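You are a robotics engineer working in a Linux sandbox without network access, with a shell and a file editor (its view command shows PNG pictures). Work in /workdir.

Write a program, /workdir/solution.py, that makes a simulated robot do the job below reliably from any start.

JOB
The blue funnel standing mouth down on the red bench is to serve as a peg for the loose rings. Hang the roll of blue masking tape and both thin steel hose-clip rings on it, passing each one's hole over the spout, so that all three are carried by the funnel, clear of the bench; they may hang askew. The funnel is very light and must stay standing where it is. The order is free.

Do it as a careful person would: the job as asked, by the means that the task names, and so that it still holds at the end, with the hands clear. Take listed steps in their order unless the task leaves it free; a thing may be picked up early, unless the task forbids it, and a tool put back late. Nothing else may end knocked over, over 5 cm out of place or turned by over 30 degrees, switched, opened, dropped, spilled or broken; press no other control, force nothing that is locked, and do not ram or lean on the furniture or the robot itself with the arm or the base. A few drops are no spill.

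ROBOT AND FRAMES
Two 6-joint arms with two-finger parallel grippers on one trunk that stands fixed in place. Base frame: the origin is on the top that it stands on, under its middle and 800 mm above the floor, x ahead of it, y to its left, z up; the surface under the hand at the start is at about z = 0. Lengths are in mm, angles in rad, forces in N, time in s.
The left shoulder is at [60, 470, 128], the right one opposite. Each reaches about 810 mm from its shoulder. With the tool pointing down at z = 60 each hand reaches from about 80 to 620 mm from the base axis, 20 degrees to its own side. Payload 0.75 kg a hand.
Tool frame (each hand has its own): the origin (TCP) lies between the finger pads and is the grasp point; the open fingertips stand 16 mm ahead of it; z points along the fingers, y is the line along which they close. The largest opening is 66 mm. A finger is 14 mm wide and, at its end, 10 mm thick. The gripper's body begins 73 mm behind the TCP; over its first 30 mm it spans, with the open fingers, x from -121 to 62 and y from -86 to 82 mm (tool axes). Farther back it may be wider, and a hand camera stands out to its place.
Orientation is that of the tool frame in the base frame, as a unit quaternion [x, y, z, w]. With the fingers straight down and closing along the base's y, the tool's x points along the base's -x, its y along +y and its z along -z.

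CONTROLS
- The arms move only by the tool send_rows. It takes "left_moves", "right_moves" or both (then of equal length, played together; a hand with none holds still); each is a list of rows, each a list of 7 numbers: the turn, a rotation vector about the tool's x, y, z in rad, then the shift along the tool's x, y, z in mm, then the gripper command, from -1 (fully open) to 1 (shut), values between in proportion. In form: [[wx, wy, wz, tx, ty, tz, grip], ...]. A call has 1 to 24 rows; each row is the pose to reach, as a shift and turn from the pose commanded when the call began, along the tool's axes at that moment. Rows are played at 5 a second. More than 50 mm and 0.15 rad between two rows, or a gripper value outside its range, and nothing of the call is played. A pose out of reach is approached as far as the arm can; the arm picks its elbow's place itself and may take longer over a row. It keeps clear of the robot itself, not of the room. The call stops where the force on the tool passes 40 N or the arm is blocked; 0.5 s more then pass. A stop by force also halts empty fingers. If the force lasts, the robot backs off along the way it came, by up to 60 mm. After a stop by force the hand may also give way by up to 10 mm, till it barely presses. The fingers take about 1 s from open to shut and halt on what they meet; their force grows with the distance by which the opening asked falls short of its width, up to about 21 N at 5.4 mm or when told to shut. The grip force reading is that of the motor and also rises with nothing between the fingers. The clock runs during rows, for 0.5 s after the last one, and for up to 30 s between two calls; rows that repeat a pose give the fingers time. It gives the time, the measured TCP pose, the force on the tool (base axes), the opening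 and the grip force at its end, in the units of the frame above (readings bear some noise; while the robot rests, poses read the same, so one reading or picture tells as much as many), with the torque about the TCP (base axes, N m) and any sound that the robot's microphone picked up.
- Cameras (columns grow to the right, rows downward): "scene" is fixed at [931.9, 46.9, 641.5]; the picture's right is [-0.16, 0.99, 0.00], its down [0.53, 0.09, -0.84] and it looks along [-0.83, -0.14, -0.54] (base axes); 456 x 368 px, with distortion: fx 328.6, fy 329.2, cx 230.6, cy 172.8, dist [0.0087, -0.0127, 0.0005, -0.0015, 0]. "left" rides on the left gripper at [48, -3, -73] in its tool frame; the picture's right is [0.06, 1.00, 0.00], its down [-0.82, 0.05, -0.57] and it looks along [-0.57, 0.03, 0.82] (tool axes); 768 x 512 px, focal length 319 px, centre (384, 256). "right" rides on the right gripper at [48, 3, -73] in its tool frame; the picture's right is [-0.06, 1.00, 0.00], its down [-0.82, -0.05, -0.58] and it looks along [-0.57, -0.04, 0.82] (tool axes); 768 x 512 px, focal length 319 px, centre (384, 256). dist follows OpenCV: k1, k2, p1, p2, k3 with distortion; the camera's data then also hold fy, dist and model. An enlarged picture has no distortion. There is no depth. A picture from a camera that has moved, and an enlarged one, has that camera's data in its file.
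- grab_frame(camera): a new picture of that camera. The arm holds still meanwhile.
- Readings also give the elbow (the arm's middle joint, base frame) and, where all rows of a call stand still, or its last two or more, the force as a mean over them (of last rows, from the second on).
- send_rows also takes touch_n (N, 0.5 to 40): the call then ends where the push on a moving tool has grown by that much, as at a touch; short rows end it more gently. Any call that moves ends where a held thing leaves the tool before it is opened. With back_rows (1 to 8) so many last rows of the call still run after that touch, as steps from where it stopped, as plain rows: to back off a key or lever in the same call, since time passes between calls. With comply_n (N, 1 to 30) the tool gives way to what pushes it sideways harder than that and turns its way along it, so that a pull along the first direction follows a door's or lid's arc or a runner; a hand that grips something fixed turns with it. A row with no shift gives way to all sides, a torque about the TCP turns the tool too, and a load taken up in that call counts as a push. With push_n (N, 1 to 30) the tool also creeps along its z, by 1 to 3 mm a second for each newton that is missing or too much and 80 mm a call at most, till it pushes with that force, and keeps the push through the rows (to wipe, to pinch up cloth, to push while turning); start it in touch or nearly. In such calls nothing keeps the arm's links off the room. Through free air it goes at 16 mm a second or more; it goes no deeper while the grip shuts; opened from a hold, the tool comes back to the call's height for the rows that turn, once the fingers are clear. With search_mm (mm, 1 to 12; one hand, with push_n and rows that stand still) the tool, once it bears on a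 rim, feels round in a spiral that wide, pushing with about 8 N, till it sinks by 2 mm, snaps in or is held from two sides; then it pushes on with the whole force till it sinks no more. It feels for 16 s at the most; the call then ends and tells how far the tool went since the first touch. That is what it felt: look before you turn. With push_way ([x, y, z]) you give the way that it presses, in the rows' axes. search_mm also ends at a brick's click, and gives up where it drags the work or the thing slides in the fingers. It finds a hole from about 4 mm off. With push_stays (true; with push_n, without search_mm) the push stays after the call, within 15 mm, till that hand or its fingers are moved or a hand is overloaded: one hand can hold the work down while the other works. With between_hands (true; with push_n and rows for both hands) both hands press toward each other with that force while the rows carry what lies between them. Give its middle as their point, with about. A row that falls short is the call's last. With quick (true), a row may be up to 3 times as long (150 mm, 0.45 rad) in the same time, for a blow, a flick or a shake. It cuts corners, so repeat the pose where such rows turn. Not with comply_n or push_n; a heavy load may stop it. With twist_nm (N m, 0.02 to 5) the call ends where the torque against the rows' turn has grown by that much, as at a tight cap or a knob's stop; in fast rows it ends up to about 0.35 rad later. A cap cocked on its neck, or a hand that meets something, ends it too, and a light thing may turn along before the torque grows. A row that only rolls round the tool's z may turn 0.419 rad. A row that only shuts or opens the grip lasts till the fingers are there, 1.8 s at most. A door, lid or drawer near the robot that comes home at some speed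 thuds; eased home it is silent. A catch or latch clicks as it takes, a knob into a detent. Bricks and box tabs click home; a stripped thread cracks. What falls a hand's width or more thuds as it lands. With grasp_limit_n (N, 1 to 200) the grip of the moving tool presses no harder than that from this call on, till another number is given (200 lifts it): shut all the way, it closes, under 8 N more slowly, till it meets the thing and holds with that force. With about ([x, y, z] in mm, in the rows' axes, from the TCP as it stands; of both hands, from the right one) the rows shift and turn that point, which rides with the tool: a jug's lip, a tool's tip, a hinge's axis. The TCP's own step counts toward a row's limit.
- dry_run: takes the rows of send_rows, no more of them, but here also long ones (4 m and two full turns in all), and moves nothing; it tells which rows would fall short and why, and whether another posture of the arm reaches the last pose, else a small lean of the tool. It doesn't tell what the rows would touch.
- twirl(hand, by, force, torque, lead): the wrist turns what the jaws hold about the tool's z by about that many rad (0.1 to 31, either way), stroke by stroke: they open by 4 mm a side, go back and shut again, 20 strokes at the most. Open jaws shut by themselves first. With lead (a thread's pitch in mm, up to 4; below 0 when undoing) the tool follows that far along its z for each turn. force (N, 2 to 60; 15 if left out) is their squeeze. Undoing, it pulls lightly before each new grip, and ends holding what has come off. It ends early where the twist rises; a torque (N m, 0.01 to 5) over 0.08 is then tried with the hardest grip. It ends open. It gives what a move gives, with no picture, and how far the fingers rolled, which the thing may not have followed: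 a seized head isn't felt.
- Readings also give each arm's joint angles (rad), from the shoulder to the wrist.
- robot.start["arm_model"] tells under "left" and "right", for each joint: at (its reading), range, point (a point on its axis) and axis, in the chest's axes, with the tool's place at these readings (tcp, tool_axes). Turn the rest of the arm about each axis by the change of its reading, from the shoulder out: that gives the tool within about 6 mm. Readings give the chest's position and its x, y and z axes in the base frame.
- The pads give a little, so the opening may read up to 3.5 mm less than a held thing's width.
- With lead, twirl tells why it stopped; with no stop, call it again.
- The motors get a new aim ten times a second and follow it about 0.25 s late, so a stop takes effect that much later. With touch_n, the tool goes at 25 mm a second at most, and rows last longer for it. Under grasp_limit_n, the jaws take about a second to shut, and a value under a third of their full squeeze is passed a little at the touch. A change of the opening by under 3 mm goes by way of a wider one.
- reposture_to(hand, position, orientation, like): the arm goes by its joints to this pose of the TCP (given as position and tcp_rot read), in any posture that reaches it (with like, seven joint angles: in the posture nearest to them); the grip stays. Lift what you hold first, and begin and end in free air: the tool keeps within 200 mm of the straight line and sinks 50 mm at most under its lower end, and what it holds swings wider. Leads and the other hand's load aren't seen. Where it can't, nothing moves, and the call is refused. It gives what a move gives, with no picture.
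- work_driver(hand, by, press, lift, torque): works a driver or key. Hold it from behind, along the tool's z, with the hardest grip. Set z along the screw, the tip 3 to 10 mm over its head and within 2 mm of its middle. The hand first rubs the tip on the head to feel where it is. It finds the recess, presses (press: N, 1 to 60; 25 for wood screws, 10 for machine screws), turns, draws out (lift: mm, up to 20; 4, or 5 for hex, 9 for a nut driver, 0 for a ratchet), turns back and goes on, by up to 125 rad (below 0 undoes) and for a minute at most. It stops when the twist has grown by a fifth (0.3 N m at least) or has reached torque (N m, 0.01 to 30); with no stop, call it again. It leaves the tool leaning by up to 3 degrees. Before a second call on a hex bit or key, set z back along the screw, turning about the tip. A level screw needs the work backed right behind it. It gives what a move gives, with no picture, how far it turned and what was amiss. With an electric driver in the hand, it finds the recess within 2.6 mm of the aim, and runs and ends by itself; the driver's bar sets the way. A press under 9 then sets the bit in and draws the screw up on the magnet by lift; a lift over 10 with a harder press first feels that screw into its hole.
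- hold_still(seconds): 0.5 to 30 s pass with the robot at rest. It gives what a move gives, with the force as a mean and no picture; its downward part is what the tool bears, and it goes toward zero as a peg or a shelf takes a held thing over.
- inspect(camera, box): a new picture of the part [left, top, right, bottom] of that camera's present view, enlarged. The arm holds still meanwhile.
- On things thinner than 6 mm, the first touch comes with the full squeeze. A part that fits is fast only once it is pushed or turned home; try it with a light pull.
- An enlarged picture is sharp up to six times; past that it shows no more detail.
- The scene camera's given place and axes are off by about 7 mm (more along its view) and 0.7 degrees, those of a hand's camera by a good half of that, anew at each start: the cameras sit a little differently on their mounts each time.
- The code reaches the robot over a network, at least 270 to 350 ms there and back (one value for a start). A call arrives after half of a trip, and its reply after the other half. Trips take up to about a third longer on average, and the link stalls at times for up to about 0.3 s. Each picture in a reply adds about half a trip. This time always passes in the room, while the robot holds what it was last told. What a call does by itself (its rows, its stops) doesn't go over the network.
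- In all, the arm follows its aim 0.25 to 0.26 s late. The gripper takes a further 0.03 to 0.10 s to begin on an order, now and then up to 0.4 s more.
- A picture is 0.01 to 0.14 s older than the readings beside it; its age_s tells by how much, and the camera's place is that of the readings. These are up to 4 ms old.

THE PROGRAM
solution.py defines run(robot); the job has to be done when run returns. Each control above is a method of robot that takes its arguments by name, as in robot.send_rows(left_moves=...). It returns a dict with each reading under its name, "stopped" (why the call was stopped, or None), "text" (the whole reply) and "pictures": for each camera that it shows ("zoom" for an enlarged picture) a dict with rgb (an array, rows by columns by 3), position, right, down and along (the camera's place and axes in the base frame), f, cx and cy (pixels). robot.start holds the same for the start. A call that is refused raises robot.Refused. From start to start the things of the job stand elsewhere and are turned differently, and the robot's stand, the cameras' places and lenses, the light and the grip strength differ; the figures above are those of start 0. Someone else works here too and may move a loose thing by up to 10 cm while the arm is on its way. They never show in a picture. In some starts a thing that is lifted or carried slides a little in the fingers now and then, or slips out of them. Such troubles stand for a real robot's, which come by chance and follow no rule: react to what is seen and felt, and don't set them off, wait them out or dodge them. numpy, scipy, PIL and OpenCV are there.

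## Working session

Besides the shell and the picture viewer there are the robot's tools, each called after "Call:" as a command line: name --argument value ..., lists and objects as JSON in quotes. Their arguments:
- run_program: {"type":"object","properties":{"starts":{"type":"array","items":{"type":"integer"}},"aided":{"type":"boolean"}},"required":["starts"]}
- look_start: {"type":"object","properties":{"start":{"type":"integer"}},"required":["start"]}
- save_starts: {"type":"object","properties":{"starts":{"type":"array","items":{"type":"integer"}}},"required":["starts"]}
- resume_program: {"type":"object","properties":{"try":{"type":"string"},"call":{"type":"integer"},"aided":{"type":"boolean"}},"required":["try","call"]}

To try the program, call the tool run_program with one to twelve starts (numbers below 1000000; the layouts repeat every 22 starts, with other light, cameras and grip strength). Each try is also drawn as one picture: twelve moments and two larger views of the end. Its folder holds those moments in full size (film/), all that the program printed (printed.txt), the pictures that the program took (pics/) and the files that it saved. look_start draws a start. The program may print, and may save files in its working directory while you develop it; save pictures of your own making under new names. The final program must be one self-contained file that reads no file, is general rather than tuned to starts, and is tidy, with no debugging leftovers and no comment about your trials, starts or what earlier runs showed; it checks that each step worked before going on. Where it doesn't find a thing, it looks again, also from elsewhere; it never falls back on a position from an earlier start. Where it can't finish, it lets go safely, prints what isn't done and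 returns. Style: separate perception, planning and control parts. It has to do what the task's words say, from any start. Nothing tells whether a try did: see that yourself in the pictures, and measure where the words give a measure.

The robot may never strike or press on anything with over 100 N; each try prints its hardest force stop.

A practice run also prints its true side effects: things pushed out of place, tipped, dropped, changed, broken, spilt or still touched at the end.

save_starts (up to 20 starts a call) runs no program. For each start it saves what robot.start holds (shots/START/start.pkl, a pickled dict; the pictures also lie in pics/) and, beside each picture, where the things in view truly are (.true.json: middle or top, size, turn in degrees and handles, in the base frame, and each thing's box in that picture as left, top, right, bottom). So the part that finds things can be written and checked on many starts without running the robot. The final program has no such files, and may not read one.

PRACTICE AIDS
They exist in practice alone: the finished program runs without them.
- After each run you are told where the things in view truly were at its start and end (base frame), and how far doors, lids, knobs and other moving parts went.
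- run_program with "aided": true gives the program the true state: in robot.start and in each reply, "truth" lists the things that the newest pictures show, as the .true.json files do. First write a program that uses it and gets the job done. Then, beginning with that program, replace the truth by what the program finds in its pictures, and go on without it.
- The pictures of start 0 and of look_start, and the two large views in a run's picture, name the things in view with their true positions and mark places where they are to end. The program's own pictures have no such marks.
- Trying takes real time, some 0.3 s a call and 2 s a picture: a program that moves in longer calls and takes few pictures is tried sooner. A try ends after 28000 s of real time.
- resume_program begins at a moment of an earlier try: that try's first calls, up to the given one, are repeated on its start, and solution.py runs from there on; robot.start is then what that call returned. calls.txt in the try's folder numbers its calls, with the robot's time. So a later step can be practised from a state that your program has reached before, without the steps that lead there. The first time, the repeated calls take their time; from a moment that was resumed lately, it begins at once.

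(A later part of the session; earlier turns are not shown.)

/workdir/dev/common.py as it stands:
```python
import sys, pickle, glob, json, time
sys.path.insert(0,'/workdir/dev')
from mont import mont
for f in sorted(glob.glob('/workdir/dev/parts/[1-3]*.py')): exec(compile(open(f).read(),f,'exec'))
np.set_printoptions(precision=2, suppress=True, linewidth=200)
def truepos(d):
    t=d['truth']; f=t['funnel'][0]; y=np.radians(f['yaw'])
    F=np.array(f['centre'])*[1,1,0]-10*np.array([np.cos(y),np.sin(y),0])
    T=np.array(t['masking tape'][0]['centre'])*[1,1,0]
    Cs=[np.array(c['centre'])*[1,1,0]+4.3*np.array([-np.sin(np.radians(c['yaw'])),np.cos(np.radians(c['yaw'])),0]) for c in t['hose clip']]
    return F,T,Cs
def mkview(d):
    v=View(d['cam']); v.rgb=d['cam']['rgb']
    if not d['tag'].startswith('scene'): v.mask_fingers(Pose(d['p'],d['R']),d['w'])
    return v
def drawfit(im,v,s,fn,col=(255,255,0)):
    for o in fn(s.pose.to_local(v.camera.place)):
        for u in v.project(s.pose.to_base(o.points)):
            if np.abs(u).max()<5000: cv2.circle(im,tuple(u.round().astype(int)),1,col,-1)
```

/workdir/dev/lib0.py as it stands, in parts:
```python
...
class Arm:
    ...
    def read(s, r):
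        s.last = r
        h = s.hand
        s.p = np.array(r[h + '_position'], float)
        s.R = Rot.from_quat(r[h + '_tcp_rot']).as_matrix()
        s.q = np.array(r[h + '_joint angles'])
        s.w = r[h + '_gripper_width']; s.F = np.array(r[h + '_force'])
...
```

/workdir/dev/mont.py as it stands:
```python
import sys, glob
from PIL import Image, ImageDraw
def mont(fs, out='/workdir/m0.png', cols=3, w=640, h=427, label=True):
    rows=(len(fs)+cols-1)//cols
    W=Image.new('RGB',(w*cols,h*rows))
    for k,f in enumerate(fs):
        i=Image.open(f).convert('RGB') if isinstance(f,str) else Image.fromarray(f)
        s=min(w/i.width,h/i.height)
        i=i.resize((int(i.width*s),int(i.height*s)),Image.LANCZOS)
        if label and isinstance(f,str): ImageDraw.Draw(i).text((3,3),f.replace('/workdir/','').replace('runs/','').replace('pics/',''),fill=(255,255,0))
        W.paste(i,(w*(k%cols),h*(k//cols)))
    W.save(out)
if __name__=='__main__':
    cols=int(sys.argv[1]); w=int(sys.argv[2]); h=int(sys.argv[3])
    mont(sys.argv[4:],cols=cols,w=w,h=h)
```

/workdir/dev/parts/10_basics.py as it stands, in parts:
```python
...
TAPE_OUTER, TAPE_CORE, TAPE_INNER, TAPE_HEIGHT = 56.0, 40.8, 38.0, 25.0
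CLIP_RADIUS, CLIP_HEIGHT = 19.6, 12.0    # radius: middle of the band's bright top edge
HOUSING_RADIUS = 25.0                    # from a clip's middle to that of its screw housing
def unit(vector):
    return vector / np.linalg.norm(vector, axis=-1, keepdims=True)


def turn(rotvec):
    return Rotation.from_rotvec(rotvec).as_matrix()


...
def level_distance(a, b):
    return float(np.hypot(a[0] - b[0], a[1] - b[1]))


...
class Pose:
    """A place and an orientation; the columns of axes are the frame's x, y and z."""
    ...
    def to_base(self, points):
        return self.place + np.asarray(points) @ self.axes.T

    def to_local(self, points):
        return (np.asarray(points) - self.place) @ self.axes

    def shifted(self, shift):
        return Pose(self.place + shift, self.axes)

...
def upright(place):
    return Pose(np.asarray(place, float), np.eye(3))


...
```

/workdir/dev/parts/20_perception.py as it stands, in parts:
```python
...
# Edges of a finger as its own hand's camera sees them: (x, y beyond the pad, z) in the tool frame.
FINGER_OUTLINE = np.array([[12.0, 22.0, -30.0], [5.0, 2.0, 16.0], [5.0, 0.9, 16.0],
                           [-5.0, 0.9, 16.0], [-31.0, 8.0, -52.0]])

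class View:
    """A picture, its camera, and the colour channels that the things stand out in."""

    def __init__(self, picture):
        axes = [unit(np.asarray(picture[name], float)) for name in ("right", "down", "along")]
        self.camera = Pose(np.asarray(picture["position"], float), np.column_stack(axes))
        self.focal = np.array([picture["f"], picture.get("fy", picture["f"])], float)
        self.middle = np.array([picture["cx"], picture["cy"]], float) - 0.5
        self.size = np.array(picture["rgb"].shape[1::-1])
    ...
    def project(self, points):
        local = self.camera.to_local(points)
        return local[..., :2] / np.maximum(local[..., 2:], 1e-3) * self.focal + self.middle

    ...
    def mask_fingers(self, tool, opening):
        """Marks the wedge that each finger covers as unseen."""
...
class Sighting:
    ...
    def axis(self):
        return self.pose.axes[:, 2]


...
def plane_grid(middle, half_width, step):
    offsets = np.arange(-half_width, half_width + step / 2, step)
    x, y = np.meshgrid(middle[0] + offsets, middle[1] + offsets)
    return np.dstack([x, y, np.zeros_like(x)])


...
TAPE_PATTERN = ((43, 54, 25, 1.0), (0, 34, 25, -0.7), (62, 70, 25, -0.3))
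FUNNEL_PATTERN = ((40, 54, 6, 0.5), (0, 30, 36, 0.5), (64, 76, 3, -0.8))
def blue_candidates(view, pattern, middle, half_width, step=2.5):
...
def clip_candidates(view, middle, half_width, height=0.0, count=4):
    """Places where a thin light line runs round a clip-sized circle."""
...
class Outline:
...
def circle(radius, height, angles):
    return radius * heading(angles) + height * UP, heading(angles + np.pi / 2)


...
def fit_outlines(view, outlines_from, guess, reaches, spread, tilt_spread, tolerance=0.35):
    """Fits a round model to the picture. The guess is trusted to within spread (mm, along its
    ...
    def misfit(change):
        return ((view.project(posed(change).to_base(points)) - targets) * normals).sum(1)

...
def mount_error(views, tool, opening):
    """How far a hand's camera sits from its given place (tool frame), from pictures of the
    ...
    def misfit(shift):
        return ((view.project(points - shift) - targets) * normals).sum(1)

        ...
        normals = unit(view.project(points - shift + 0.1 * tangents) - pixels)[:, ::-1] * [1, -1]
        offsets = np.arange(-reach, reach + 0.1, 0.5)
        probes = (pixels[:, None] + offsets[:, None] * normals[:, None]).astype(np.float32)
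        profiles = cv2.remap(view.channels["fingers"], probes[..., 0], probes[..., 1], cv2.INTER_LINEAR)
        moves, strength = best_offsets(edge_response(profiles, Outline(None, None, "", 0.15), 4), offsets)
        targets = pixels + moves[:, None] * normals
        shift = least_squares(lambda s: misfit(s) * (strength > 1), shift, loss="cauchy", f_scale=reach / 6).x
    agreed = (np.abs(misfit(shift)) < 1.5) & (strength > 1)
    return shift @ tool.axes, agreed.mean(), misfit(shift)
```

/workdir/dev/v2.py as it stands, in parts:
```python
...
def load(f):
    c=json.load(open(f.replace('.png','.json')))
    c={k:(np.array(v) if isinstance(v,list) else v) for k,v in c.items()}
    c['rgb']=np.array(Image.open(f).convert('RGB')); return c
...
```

```bash
cd /workdir/dev && python3 - <<'EOF'
p='parts/20_perception.py'; s=open(p).read()
a=s.index('FINGER_OUTLINE = '); b=s.index('class View')
s=s[:a]+'''FINGER_OUTLINE = np.array([[17.3, 22.0, -30.0], [8.3, 0.9, 16.0], [8.3, 0.0, 16.0],
                           [-1.7, 0.0, 16.0], [-26.5, 7.0, -52.0]])


'''+s[b:]
s=s.replace('''    return shift @ tool.axes, agreed.mean(), misfit(shift)
''','''    return shift @ tool.axes if agreed.mean() > 0.7 else None
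''')
open(p,'w').write(s)
p='common.py'; s=open(p).read()
s=s.replace("def mkview(d):\n    v=View(d['cam']); v.rgb=d['cam']['rgb']\n    if not d['tag'].startswith('scene'): v.mask_fingers(Pose(d['p'],d['R']),d['w'])","""def loadD(f):
    D=pickle.load(open(f,'rb'))
    DD=[d for d in D if d['tag']=='survey']
    sh=mount_error([View(d['cam']) for d in DD],Pose(DD[0]['p'],DD[0]['R']),DD[0]['w'])
    for d in D: d['mount']=sh
    return D
def mkview(d):
    v=View(d['cam']); v.rgb=d['cam']['rgb']
    if not d['tag'].startswith('scene'):
        v.camera=v.camera.shifted(d['R']@d['mount']); v.mask_fingers(Pose(d['p'],d['R']),d['w'])""")
open(p,'w').write(s)
EOF
cat > t3.py <<'EOF'
from common import *
am=pickle.load(open('/workdir/shots/0/start.pkl','rb'))['arm_model']['left']
def frames(q):
    T=Pose(np.array([0,0,128.]),np.eye(3)); out=[]
    for i in (0,1,3,4,5,6):
        a=unit(np.array(am['axis'][i])); p=np.array(am['point'][i])
        out.append((T.to_base(p),T.axes@a))
        R=turn(a*(q[i]-am['at'][i])); T=T@Pose(p-R@p,R)
    return out
ALL={}
for s in (0,1,2,3,5,17):
    D=loadD(f'/workdir/runs/009_start{s}/data.pkl'); obs=[]
    for i,d in enumerate(D):
        if 'scene' in d['tag']: continue
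        v=mkview(d); F,T,Cs=truepos(d)
        if 'zoom' not in d['tag']:
          for nm,pat,fn,P in (('F',FUNNEL_PATTERN,funnel_outlines,F),('T',TAPE_PATTERN,tape_outlines,T)):
            for c in blue_candidates(v,pat,P,20):
                if level_distance(c,P)>40: continue
                r=fit_outlines(v,fn,upright(c),(12,6,3,1.5,1),(30,30,10),0.06)
                if r.support>0.7: obs.append((nm,i,d,P,r))
        else:
          for P in Cs:
            for c in clip_candidates(v,P,40,count=1):
                r=fit_outlines(v,clip_outlines,upright(c),(3,2,1,1),(30,30,10),0.06)
                if r.support>0.6 and level_distance(c,P)<40: obs.append(('C',i,d,P,r))
    def res(x):
        o=[]
        for nm,i,d,P,r in obs:
            fr=frames(d['q']); w=sum(a*dq for (p,a),dq in zip(fr,x)); t=sum(np.cross(a,r.place-p)*dq for (p,a),dq in zip(fr,x))
            o.append(np.r_[r.place+t-P,np.degrees((r.axis+np.cross(w,r.axis))[:2])*(2 if nm!='C' else 0.01)])
        return np.array(o)
    x=least_squares(lambda x:res(x).ravel(),np.zeros(6),loss='soft_l1').x
    print('start',s,'offsets deg',np.degrees(x),'rms',np.sqrt((res(x)**2).mean(0))*[1,1,1,.5,.5])
    if s in(0,3):
      for (nm,i,d,P,r),e in zip(obs,res(x)): print('  ',nm,i,d['tag'],'%.2f'%r.support,r.place-P,np.degrees(r.axis[:2]),'->',e*[1,1,1,.5,.5 ] if nm!='C' else e*[1,1,1,100,100])
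EOF
python3 t3.py
```

```text
start 0 offsets deg [-0.31  0.62 -0.3  -1.59  1.99 -1.09] rms [1.42 1.98 2.55 1.19 0.58]
   T 1 start 1.00 [  5.84 -19.02   8.49] [-1.49  3.05] -> [ 0.07  3.37  3.14 -0.46  0.5 ]
   F 6 survey 0.75 [  2.8  -14.84   5.67] [-1.31  2.76] -> [ 0.37  1.81 -1.3  -0.69  0.28]
   T 6 survey 1.00 [ -1.22 -15.24   2.34] [-0.99  3.53] -> [-1.86  0.94  0.88 -0.37  1.05]
   F 7 survey 0.76 [ -8.64 -13.26   1.55] [-0.13  2.49] -> [-1.92 -0.76 -1.23 -0.87  0.08]
   F 8 survey 0.74 [ -9.34 -17.44   4.47] [-0.24  2.59] -> [ 0.04 -0.43  1.   -1.15  0.02]
   T 8 survey 0.99 [-12.88 -18.88  -2.05] [-0.01  2.79] -> [-2.05 -2.04  1.42 -0.91  0.21]
   F 9 survey 0.74 [ -6.65 -18.36   4.97] [3.96 4.1 ] -> [0.16 0.99 1.04 3.54 1.41]
   T 9 survey 0.92 [ -9.83 -19.41  -3.58] [-0.74  1.46] -> [-1.4  -0.21 -0.75 -1.19 -1.2 ]
   F 10 funnel 0.72 [ -5.32 -16.44   0.66] [-0.35  2.74] -> [ 0.9   0.04 -2.91 -0.81 -0.01]
   F 11 funnel 0.72 [ -8.28 -15.78  -5.78] [-0.1   2.76] -> [-0.38 -0.61 -4.61 -0.81 -0.  ]
   T 12 tape 0.95 [  0.56 -13.56  -2.8 ] [-2.56  2.62] -> [-0.52  2.07 -2.11 -1.55  0.43]
   C 14 clipzoom 1.00 [-8.44 -7.96  8.7 ] [3.06 1.64] -> [ 0.77  4.05  0.76  1.53 -0.99]
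   C 16 clipzoom 1.00 [-6.98 -6.06  4.58] [3.03 1.69] -> [ 0.4   3.85 -2.74  1.6  -0.96]
   C 18 clipzoom 0.88 [-12.61 -13.12   6.55] [-1.36  2.35] -> [-2.55 -1.19  5.55 -2.81  0.01]
   C 20 clipzoom 0.87 [-10.63 -10.01   3.42] [-1.9  2.4] -> [-2.86 -0.26  2.41 -3.2   0.07]
start 1 offsets deg [ 0.38  0.03  0.15  0.   -0.52  1.55] rms [0.82 2.09 1.84 0.38 0.65]
start 2 offsets deg [-0.24 -0.33  0.65  1.25 -1.39  1.01] rms [0.58 2.29 1.07 0.5  0.53]
start 3 offsets deg [-2.76 -0.73  0.61  3.64  0.88 -0.67] rms [2.55 1.99 2.2  1.37 0.84]
   T 1 start 0.93 [19.71 10.6   8.89] [-4.8  -4.61] -> [-2.9   2.28  2.6  -2.06 -2.33]
   F 5 survey 0.88 [  6.6   18.65 -16.42] [-2.19 -3.08] -> [-0.33 -1.86 -0.83 -0.37  0.46]
   T 5 survey 0.83 [12.82 14.12  5.64] [-4.93 -3.35] -> [-3.48 -0.46  3.18 -3.1   0.06]
   T 6 survey 0.91 [21.04  0.55  7.54] [-3.9  -3.34] -> [-5.54  0.46 -0.69 -0.21 -1.66]
   F 7 survey 0.77 [ 15.69 -11.37   2.28] [-4.21  0.52] -> [-1.   -0.88 -1.01 -0.23  0.05]
   F 8 survey 0.93 [19.54 -9.07  0.94] [-4.19  0.  ] -> [ 0.85 -1.06 -0.71 -0.43 -0.09]
   F 9 survey 0.80 [19.6  -2.54 -4.11] [-3.91 -1.  ] -> [ 1.99  0.17 -0.89 -0.28 -0.25]
   F 10 funnel 0.80 [14.78 -5.22  1.19] [-4.17 -0.48] -> [ 0.91 -0.27  0.17 -0.53 -0.15]
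   F 11 funnel 0.88 [14.33 -5.46 -2.84] [-4.06 -0.32] -> [-0.21 -0.79 -0.96 -0.18  0.02]
   T 12 tape 0.98 [ 3.76 15.66 -0.06] [-3.42 -3.57] -> [-3.68  1.31  1.81 -2.78 -0.01]
   F 13 clip 0.72 [ 9.89 -8.79  0.34] [-4.05  0.26] -> [-0.69 -0.55 -0.57 -0.35  0.07]
   C 14 clipzoom 0.77 [ 14.64 -10.8    3.47] [-3.05  2.36] -> [-2.49 -5.79  5.76  0.52  2.23]
start 5 offsets deg [-0.15  0.04 -0.03  1.06 -0.58  1.55] rms [0.68 2.23 2.05 0.23 0.4 ]
start 17 offsets deg [ 0.95 -0.38  0.96 -0.95 -1.24 -0.61] rms [0.52 0.99 2.8  0.62 0.6 ]
```

```bash
cd /workdir/dev && sed -i 's/CLIP_RADIUS, CLIP_HEIGHT = 19.6, 12.0/CLIP_RADIUS, CLIP_HEIGHT = 20.4, 12.0/' parts/10_basics.py && sed -i 's/+4.3\*/+3.5*/' common.py && cat > t4.py <<'EOF'
from common import *
ims=[]
for s in (0,1,2,3,5,17):
    D=loadD(f'/workdir/runs/009_start{s}/data.pkl'); obs=[]
    for i,d in enumerate(D):
        v=mkview(d); F,T,Cs=truepos(d)
        if d['tag']=='clipzoom':
          for P in Cs:
            for c in clip_candidates(v,P,40,count=1):
                r=fit_outlines(v,clip_outlines,upright(c),(3,2,1,1),(30,30,10),0.06)
                if level_distance(c,P)<40:
                    # compare with tape / funnel seen from the same pose
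                    v0=mkview(D[i-1]); ref=''
                    for nm,pat,fn,Q in (('F',FUNNEL_PATTERN,funnel_outlines,F),('T',TAPE_PATTERN,tape_outlines,T)):
                        for c in blue_candidates(v0,pat,Q,20):
                            if level_distance(c,Q)>40: continue
                            q=fit_outlines(v0,fn,upright(c),(12,6,3,1.5,1),(30,30,10),0.06)
                            if q.support>0.6: ref+=f' {nm}{q.support:.2f} dz {q.pose.to_local(r.place)[2]:.1f} dd {np.linalg.norm(q.place-r.place)-np.linalg.norm(P-Q):.1f} t{np.degrees(q.axis[:2])}'
                    print(s,i,'%.2f'%r.support,'range %.0f'%np.linalg.norm(r.place-v.camera.place),r.place-P,np.degrees(r.axis[:2]),ref)
                    # top view
                    g=plane_grid([0,0],36,0.2)+[0,0,12]
                    uv=v.project(r.pose.to_base(g)).astype(np.float32)
                    im=cv2.remap(v.rgb,uv[...,0],uv[...,1],cv2.INTER_LINEAR)
                    for rr in (25,30): cv2.circle(im,(180,180),rr*5,(255,255,0),1)
                    ims.append(im)
mont(ims[:18],cols=6,w=300,h=300)
EOF
python3 t4.py
```

```text
0 14 1.00 range 223 [ -7.27 -12.93   1.84] [3.05 1.58] 
0 16 1.00 range 160 [ -5.96 -10.14   0.03] [3.04 1.7 ] 
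0 18 0.88 range 227 [-14.12 -14.96  -1.57] [-1.48  2.26]  T0.61 dz 1.4 dd 0.8 t[0.28 3.15]
0 20 0.87 range 165 [-12.1  -11.88  -2.26] [-2.11  2.47] 
1 14 0.88 range 232 [ 4.91  3.79 -2.89] [0.56 0.77] 
1 16 0.86 range 169 [ 5.05  3.91 -3.1 ] [ 0.29 -0.64] 
1 18 0.58 range 236 [-1.03  1.27  0.05] [0.29 1.47]  T0.71 dz -0.7 dd -0.1 t[0.05 0.06]
1 20 0.57 range 216 [-0.83  1.13 -0.19] [0.22 1.54]  T0.66 dz -0.8 dd -0.1 t[0.27 0.01]
2 14 0.82 range 190 [ 1.69  4.27 -4.44] [-3.62 -1.73] 
2 16 0.54 range 119 [-0.06 11.58  0.67] [ 1.83 -0.4 ] 
3 14 0.77 range 239 [14.97 -7.29 -5.1 ] [-3.1   2.22]  F0.72 dz -1.3 dd -0.8 t[-4.05  0.26]
5 14 0.92 range 218 [ 4.34  3.79 -5.18] [ 0.11 -2.9 ] 
5 16 0.52 range 147 [ 2.45  8.51 -1.16] [2.63 4.8 ] 
5 18 0.88 range 218 [ 6.91  3.77 -1.95] [ 0.62 -0.41] 
5 20 0.87 range 155 [ 5.7   3.04 -2.55] [ 0.16 -0.99] 
17 14 0.89 range 239 [-4.41  0.31  2.36] [-0.84 -2.02] 
17 16 0.88 range 218 [-3.92  0.28  2.16] [-1.13 -1.92] 
```

View /workdir/m0.png

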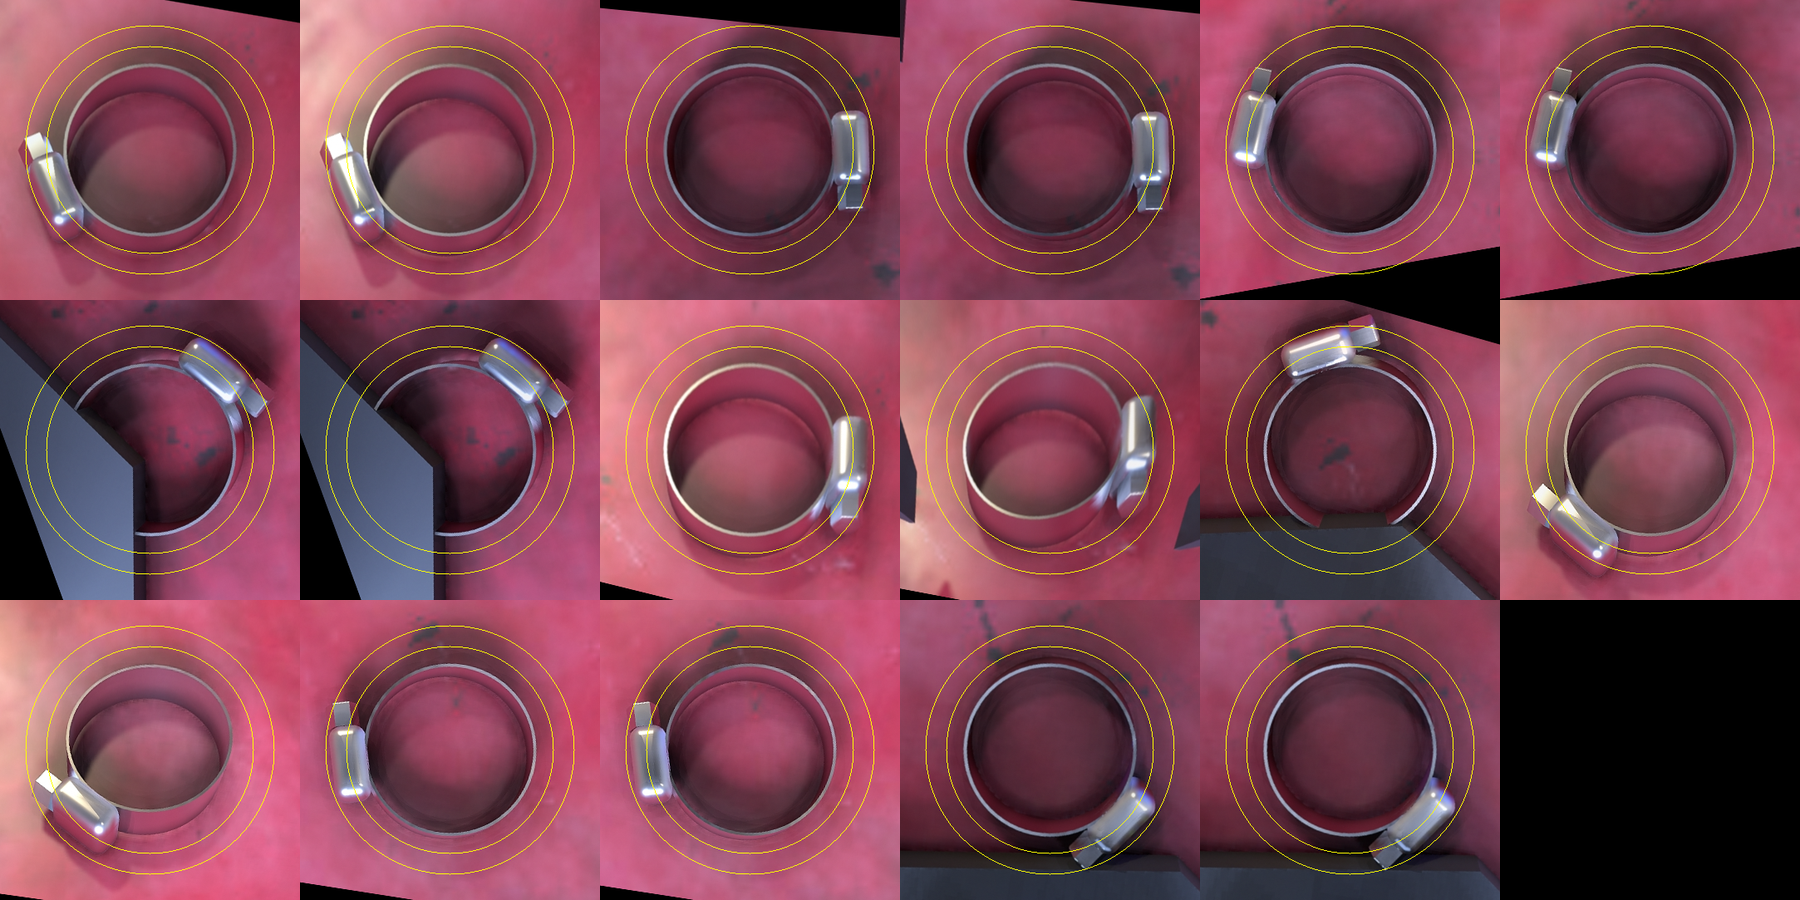

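```bash
cd /workdir; ls; ls dev dev/parts; cat dev/parts/10_basics.py
```

```text
dev
m0.png
m1.png
pics
runs
shots
solution.py
start0
dev:
common.py
e1.py
e2.py
e3.py
e4.py
lib0.py
mont.py
mounts.pkl
parts
pfit.py
t1.py
t2.py
t2b.py
t3.py
t4.py
v1.py
v2.py
v3.py
v4.py
v5.py

dev/parts:
10_basics.py
20_perception.py
"""Hangs a roll of tape and two hose clips on the spout of an upturned funnel.

The file has five parts: geometry, perception, planning, control and the job.
Lengths are in mm and angles in rad, in the base frame unless said otherwise.
"""
from dataclasses import dataclass, replace
from itertools import product

import cv2
import numpy as np
from scipy.optimize import least_squares
from scipy.spatial.transform import Rotation

# =============================================================================
# Geometry
# =============================================================================

UP = np.array([0.0, 0.0, 1.0])
FLAT = np.array([1.0, 1.0, 0.0])
TOOL_DOWN = np.diag([-1.0, 1.0, -1.0])
MAX_OPENING = 66.0
FINGERTIP = 16.0                     # how far the fingertips stand ahead of the TCP

# Round things are given as (radius, height) profiles, from the foot up.
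FUNNEL = ((57.5, 0.0), (57.5, 6.0), (8.3, 71.5), (6.0, 125.0))
SPOUT_TOP = 125.0
SPOUT_BORE = 4.4
TAPE_OUTER, TAPE_CORE, TAPE_INNER, TAPE_HEIGHT = 56.0, 40.8, 38.0, 25.0
CLIP_RADIUS, CLIP_HEIGHT = 20.4, 12.0    # radius: middle of the band's bright top edge
HOUSING_RADIUS = 25.0                    # from a clip's middle to that of its screw housing


def unit(vector):
    return vector / np.linalg.norm(vector, axis=-1, keepdims=True)


def turn(rotvec):
    return Rotation.from_rotvec(rotvec).as_matrix()


def rotvec_of(matrix):
    return Rotation.from_matrix(matrix).as_rotvec()


def wrap(angle):
    return (angle + np.pi) % (2 * np.pi) - np.pi


def heading(angle):
    """Level unit vector(s) at this angle from the base's x."""
    return np.stack([np.cos(angle), np.sin(angle), np.zeros_like(angle)], -1)


def bearing(vector):
    return float(np.arctan2(vector[1], vector[0]))


def level_distance(a, b):
    return float(np.hypot(a[0] - b[0], a[1] - b[1]))


def angle_between(a, b):
    return float(np.arccos(np.clip(unit(a) @ unit(b), -1.0, 1.0)))


def turn_between(a, b):
    """The smallest rotation that takes direction a to direction b."""
    normal = np.cross(a, b)
    size = np.linalg.norm(normal)
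    return turn(normal / size * np.arctan2(size, a @ b)) if size > 1e-9 else np.eye(3)


def seat_height(radius):
    """The height at which a level ring with a hole of this radius rests on the funnel."""
    return float(np.interp(radius, [FUNNEL[2][0], FUNNEL[1][0]], [FUNNEL[2][1], FUNNEL[1][1]]))


@dataclass(frozen=True)
class Pose:
    """A place and an orientation; the columns of axes are the frame's x, y and z."""
    place: np.ndarray
    axes: np.ndarray

    def to_base(self, points):
        return self.place + np.asarray(points) @ self.axes.T

    def to_local(self, points):
        return (np.asarray(points) - self.place) @ self.axes

    def shifted(self, shift):
        return Pose(self.place + shift, self.axes)

    def __matmul__(self, other):
        return Pose(self.to_base(other.place), self.axes @ other.axes)

    def inverse(self):
        return Pose(-self.place @ self.axes, self.axes.T)


def upright(place):
    return Pose(np.asarray(place, float), np.eye(3))


def tool_axes(yaw, pitch=0.0, roll=0.0):
    """Fingers down with the camera facing along yaw; a positive pitch swings them that way."""
    return turn([0, 0, yaw]) @ turn([0, -pitch, 0]) @ turn([roll, 0, 0]) @ TOOL_DOWN
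```

```bash
cd /workdir; cat dev/parts/20_perception.py
```

```text
# =============================================================================
# Perception
# =============================================================================

# Edges of a finger as its own hand's camera sees them: (x, y beyond the pad, z) in the tool frame.
FINGER_OUTLINE = np.array([[17.3, 22.0, -30.0], [8.3, 0.9, 16.0], [8.3, 0.0, 16.0],
                           [-1.7, 0.0, 16.0], [-26.5, 7.0, -52.0]])


class View:
    """A picture, its camera, and the colour channels that the things stand out in."""

    def __init__(self, picture):
        axes = [unit(np.asarray(picture[name], float)) for name in ("right", "down", "along")]
        self.camera = Pose(np.asarray(picture["position"], float), np.column_stack(axes))
        self.focal = np.array([picture["f"], picture.get("fy", picture["f"])], float)
        self.middle = np.array([picture["cx"], picture["cy"]], float) - 0.5
        self.size = np.array(picture["rgb"].shape[1::-1])
        red, green, blue = cv2.split(picture["rgb"].astype(np.float32))
        self.channels = {"blue": (blue - red) / (blue + red + 30),
                         "red": (red - green) / (red + green + 20),
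                         "paint": (red - green) / 100,
                         "light": np.log(green + 15),
                         "free": np.ones_like(green)}

    def project(self, points):
        local = self.camera.to_local(points)
        return local[..., :2] / np.maximum(local[..., 2:], 1e-3) * self.focal + self.middle

    def scale_at(self, point):
        """Pixels per mm at this point."""
        return self.focal[0] / max(self.camera.to_local(point)[2], 1.0)

    def sample(self, channel, pixels):
        """Values at a 2-D array of pixels; NaN outside the picture and behind the fingers."""
        columns, rows = np.moveaxis(np.clip(pixels, -1e4, 1e4).astype(np.float32), -1, 0)
        values, free = (cv2.remap(self.channels[name], columns, rows, cv2.INTER_LINEAR)
                        for name in (channel, "free"))
        return np.where(free > 0.99, values, np.nan)

    def shows(self, points):
        return np.isfinite(self.sample("free", self.project(np.atleast_2d(points))[None])[0])

    def mask_fingers(self, tool, opening):
        """Marks the wedge that each finger covers as unseen."""
        for side in (-1, 1):
            corners = self.project(finger_outline(tool, opening, side))
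            reach = 20.0 * self.focal[0]
            wedge = np.vstack([corners[1:4], corners[1] + reach * unit(corners[0] - corners[1]),
                               corners[3] + reach * unit(corners[4] - corners[3])])
            hull = cv2.convexHull(wedge.round().astype(np.int32))
            cv2.fillConvexPoly(self.channels["free"], hull, 0.0)
            cv2.polylines(self.channels["free"], [hull], True, 0.0, int(self.focal[0] / 45) + 1)

    def box_around(self, point, half_width):
        """The part of the picture, in its own proportions, that holds this much round a point."""
        half = np.minimum(half_width * self.scale_at(point) * self.size / self.size[1], self.size / 2)
        middle = np.clip(self.project(point), half, self.size - half)
        return [int(v) for v in (*(middle - half), *(middle + half))]


def finger_outline(tool, opening, side):
    return tool.to_base((FINGER_OUTLINE + [0, opening / 2, 0]) * [1, side, 1])


@dataclass
class Sighting:
    """A round thing as fitted to a picture: its pose has the middle of its foot as origin."""
    pose: Pose
    support: float                   # share of its outline that the picture confirms
    housing: np.ndarray = None       # clips: the way from the middle to the screw housing

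    @property
    def place(self):
        return self.pose.place

    @property
    def axis(self):
        return self.pose.axes[:, 2]


# ---- finding things on the bench --------------------------------------------

def plane_grid(middle, half_width, step):
    offsets = np.arange(-half_width, half_width + step / 2, step)
    x, y = np.meshgrid(middle[0] + offsets, middle[1] + offsets)
    return np.dstack([x, y, np.zeros_like(x)])


def annulus_mean(values, inner, outer):
    """Mean of the known values over an annulus round each cell, and the share that is known."""
    span = np.arange(-int(outer), int(outer) + 1)
    radius = np.hypot(*np.meshgrid(span, span))
    kernel = ((radius >= inner) & (radius <= outer)).astype(np.float32)
    known, total = (cv2.filter2D(image.astype(np.float32), -1, kernel / kernel.sum(),
                                 borderType=cv2.BORDER_CONSTANT)
                    for image in (np.isfinite(values), np.nan_to_num(values)))
    return total / np.maximum(known, 0.05), known


def peaks(score, grid, least, apart, count):
    """The places of the highest scores, no two closer than apart."""
    score, found = score.copy(), []
    while len(found) < count and score.max() >= least:
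        place = grid[np.unravel_index(score.argmax(), score.shape)]
        found.append(place)
        score[np.linalg.norm(grid - place, axis=-1) < apart] = -np.inf
    return found


# Annuli (inner radius, outer radius, height) that are blue (+) or not blue (-), with weights.
TAPE_PATTERN = ((43, 54, 25, 1.0), (0, 34, 25, -0.7), (62, 70, 25, -0.3))
FUNNEL_PATTERN = ((40, 54, 6, 0.5), (0, 30, 36, 0.5), (64, 76, 3, -0.8))


def blue_candidates(view, pattern, middle, half_width, step=2.5):
    grid = plane_grid(middle, half_width + 80, step)
    score = np.zeros(grid.shape[:2])
    for inner, outer, height, weight in pattern:
        blue = np.clip(view.sample("blue", view.project(grid + height * UP)) / 0.12 - 0.3, 0, 1)
        mean, known = annulus_mean(blue, inner / step, outer / step)
        score += np.where(known > 0.35, weight * mean, -1.0)
    return peaks(score, grid, 0.45, 50, 4)


def clip_candidates(view, middle, half_width, height=0.0, count=4):
    """Places where a thin light line runs round a clip-sized circle."""
    step = float(np.clip(1 / view.scale_at(middle), 0.35, 0.7))
    grid = plane_grid(middle, half_width + 25, step) + height * UP
    light = view.sample("light", view.project(grid + CLIP_HEIGHT * UP))
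    known = np.isfinite(light)
    light = cv2.GaussianBlur(np.where(known, light, 9.0).astype(np.float32), (0, 0), 0.7)
    gap = max(1.1, 1.5 / view.scale_at(middle)) / step

    def moved(image, way, distance, border):
        shift = np.float32([[1, 0, -distance * way[0]], [0, 1, -distance * way[1]]])
        return cv2.warpAffine(image, shift, image.shape[::-1], borderValue=border)

    score = np.zeros_like(light)
    ways = heading(np.arange(16) * np.pi / 16)
    for way in ways:
        ridge = light - np.maximum(moved(light, way, gap, 9.0), moved(light, way, -gap, 9.0))
        ridge = np.clip(np.where(light < 6, ridge, 0) / 0.25 - 0.1, 0, 1).astype(np.float32)
        ridge = np.max([moved(ridge, way, slack / step, 0.0) for slack in (-1, -0.5, 0, 0.5, 1)], 0)
        for radius in (CLIP_RADIUS, -CLIP_RADIUS):
            score += moved(ridge, way, radius / step, 0.0) / (2 * len(ways))
    red = view.sample("red", view.project(grid + CLIP_HEIGHT * UP))
    bench, _ = annulus_mean(np.where(known, red > 0.1, np.nan), 0, 15 / step)
    return peaks(score * np.clip(bench / 0.2, 0, 1), grid, 0.14, 15, count)


# ---- fitting outlines -------------------------------------------------------

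@dataclass
class Outline:
    """Points of a model's outline with their tangents, and how the outline shows."""
    points: np.ndarray
    tangents: np.ndarray
    channel: str
    rise: float                      # least change of the channel going outward; signed
    ridge: bool = False              # a thin line rather than a step


def circle(radius, height, angles):
    return radius * heading(angles) + height * UP, heading(angles + np.pi / 2)


def silhouette(profile, eye, spacing=3.0):
    """Points and tangents of a round solid's outline as seen from eye, in the solid's frame."""
    rim = [(0.0, profile[0][1]), *profile, (0.0, profile[-1][1])]
    distance, toward = np.hypot(eye[0], eye[1]) + 1e-6, bearing(eye)

    def faces_eye(a, b, angles):
        return ((b[1] - a[1]) * (distance * np.cos(angles - toward) - a[0])
                > (b[0] - a[0]) * (eye[2] - a[1]))

    pieces = []
    for below, corner, above in zip(rim, rim[1:], rim[2:]):
        angles = np.linspace(0, 2 * np.pi, max(16, int(2 * np.pi * corner[0] / spacing)), endpoint=False)
        angles = angles[faces_eye(below, corner, angles) != faces_eye(corner, above, angles)]
        pieces.append(circle(*corner, angles))
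    for (r0, z0), (r1, z1) in zip(profile, profile[1:]):
        cosine = (r0 + (r1 - r0) / (z1 - z0) * (eye[2] - z0)) / distance
        for sign in (-1, 1) if abs(cosine) < 1 else ():
            way = heading(toward + sign * np.arccos(cosine))
            foot, top = r0 * way + z0 * UP, r1 * way + z1 * UP
            shares = np.linspace(0, 1, int(np.linalg.norm(top - foot) / spacing) + 2)[1:-1, None]
            pieces.append((foot + shares * (top - foot), np.tile(unit(top - foot), (len(shares), 1))))
    return [np.vstack(part) for part in zip(*pieces)]


def full_turn(count):
    return np.linspace(0, 2 * np.pi, count, endpoint=False)


def funnel_outlines(eye):
    points, tangents = silhouette(FUNNEL, eye)
    rim_radius, rim_height = FUNNEL[1]
    behind = eye + (points - eye) * (eye[2] - rim_height) / (eye[2] - points[:, 2:])
    clear = np.hypot(behind[:, 0], behind[:, 1]) > rim_radius - 0.1
    clear |= points[:, 2] <= rim_height
    return [Outline(points[clear], tangents[clear], "blue", -0.15), *spout_outlines(eye)]


def spout_outlines(eye):
    return [Outline(*circle(SPOUT_BORE, SPOUT_TOP, full_turn(40)), "light", 0.15)]


def tape_outlines(eye):
    return [Outline(*silhouette(((TAPE_OUTER, 0.0), (TAPE_OUTER, TAPE_HEIGHT)), eye), "blue", -0.15),
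            Outline(*circle(TAPE_CORE, TAPE_HEIGHT, full_turn(90)), "blue", 0.06)]


def clip_outlines(eye):
    return [Outline(*circle(CLIP_RADIUS, CLIP_HEIGHT, full_turn(90)), "light", 0.1, ridge=True)]


def edge_response(profiles, outline, gap):
    """How much each position along each profile looks like the outline; 1 is just enough."""
    before, after = (np.pad(part, pad, constant_values=np.nan) for part, pad in
                     ((profiles[:, :-gap], ((0, 0), (gap, 0))), (profiles[:, gap:], ((0, 0), (0, gap)))))
    change = profiles - np.maximum(before, after) if outline.ridge else after - before
    return change / outline.rise


def best_offsets(response, offsets):
    """Per row: the offset in the middle of the strongest response near zero, and that response."""
    response = np.nan_to_num(response, nan=-1.0)
    nearness = 1 - 0.4 * (offsets / offsets[-1]) ** 2
    best = (response * nearness).argmax(1)
    strength = response[np.arange(len(best)), best]
    weights = np.clip(response - 0.6 * strength[:, None], 0, None)
    weights *= np.abs(np.arange(len(offsets)) - best[:, None]) <= 6
    return (weights @ offsets) / np.maximum(weights.sum(1), 1e-6), strength


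def match_outlines(view, pose, outlines, reach):
    """Searches reach mm to either side of the outlines; gives the model points, the normals
    and the pixels of what was found, and how many points were looked for in all."""
    matches, total = [], 0
    for outline in outlines:
        points = pose.to_base(outline.points)
        scale = view.scale_at(points.mean(0))
        pixels = view.project(points)
        along = unit(view.project(pose.to_base(outline.points + 0.1 * outline.tangents)) - pixels)
        normals = along[:, ::-1] * [1, -1]
        inward = view.project(pose.to_base(outline.points * UP)) - pixels
        normals *= -np.sign((normals * inward).sum(1))[:, None]
        width = max(1.5, (0.9 if outline.ridge else 0.4) * scale)
        steps = int(4 * reach * scale / width) + 5
        offsets = np.arange(-steps, steps + 1) * width / 4
        probes = pixels[:, None] + offsets[:, None] * normals[:, None]
        profiles = np.mean([view.sample(outline.channel, probes + side * width / 2 * along[:, None])
                            for side in (-1, 0, 1)], 0)
        shift, strength = best_offsets(edge_response(profiles, outline, 4), offsets)
        found = strength > 1
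        matches.append((outline.points[found], normals[found], (pixels + shift[:, None] * normals)[found]))
        total += len(points)
    return (*(np.vstack(part) for part in zip(*matches)), total)


def fit_outlines(view, outlines_from, guess, reaches, spread, tilt_spread, tolerance=0.35):
    """Fits a round model to the picture. The guess is trusted to within spread (mm, along its
    axes) and tilt_spread; each pass searches the next of reaches to either side of the outline."""
    pivot = outlines_from(guess.to_local(view.camera.place))[0].points.mean(0) * UP
    scale = view.scale_at(guess.to_base(pivot))
    tolerance = max(tolerance * scale, 0.6)
    prior = np.r_[np.broadcast_to(spread, 3), tilt_spread, tilt_spread]

    def posed(change):
        rotation = turn([change[3], change[4], 0.0])
        return guess @ Pose(change[:3] + pivot - rotation @ pivot, rotation)

    def misfit(change):
        return ((view.project(posed(change).to_base(points)) - targets) * normals).sum(1)

    def residuals(change, width):
        error = misfit(change) / width
        return np.r_[np.sign(error) * np.sqrt(np.log1p(error ** 2)), change / prior]

    change = np.zeros(5)
    for reach in reaches:
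        pose = posed(change)
        outlines = outlines_from(pose.to_local(view.camera.place))
        points, normals, targets, total = match_outlines(view, pose, outlines, reach)
        if len(points) < 8:
            return Sighting(pose, 0.0)
        width = max(tolerance / 2, reach * scale / 6)
        change = least_squares(residuals, change, args=(width,), x_scale=[1, 1, 1, 0.02, 0.02], max_nfev=25).x
    return Sighting(posed(change), float((np.abs(misfit(change)) < tolerance).sum() / total))


def mount_error(views, tool, opening):
    """How far a hand's camera sits from its given place (tool frame), from pictures of the
    open fingers over different parts of the bench; None if the fingers do not stand out."""
    view = views[0]
    paint = np.max([other.channels["paint"] for other in views], 0)
    view.channels["fingers"] = np.clip(paint, 0.1, 0.7)
    points, tangents = [], []
    for side in (-1, 1):
        corners = finger_outline(tool, opening, side)
        for start, end, share, count in ((1, 0, 0.45, 20), (2, 3, 0.9, 10), (3, 4, 0.4, 20)):
            run = corners[end] - corners[start]
            points.append(corners[start] + np.linspace(0.08, share, count)[:, None] * run)
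            tangents.append(np.tile(unit(run) * side * (1 if start > end else -1), (count, 1)))
    points, tangents = np.vstack(points), np.vstack(tangents)

    def misfit(shift):
        return ((view.project(points - shift) - targets) * normals).sum(1)

    shift = np.zeros(3)
    for reach in (35, 12, 5):
        pixels = view.project(points - shift)
        normals = unit(view.project(points - shift + 0.1 * tangents) - pixels)[:, ::-1] * [1, -1]
        offsets = np.arange(-reach, reach + 0.1, 0.5)
        probes = (pixels[:, None] + offsets[:, None] * normals[:, None]).astype(np.float32)
        profiles = cv2.remap(view.channels["fingers"], probes[..., 0], probes[..., 1], cv2.INTER_LINEAR)
        moves, strength = best_offsets(edge_response(profiles, Outline(None, None, "", 0.15), 4), offsets)
        targets = pixels + moves[:, None] * normals
        shift = least_squares(lambda s: misfit(s) * (strength > 1), shift, loss="cauchy", f_scale=reach / 6).x
    agreed = (np.abs(misfit(shift)) < 1.5) & (strength > 1)
    return shift @ tool.axes if agreed.mean() > 0.7 else None
```

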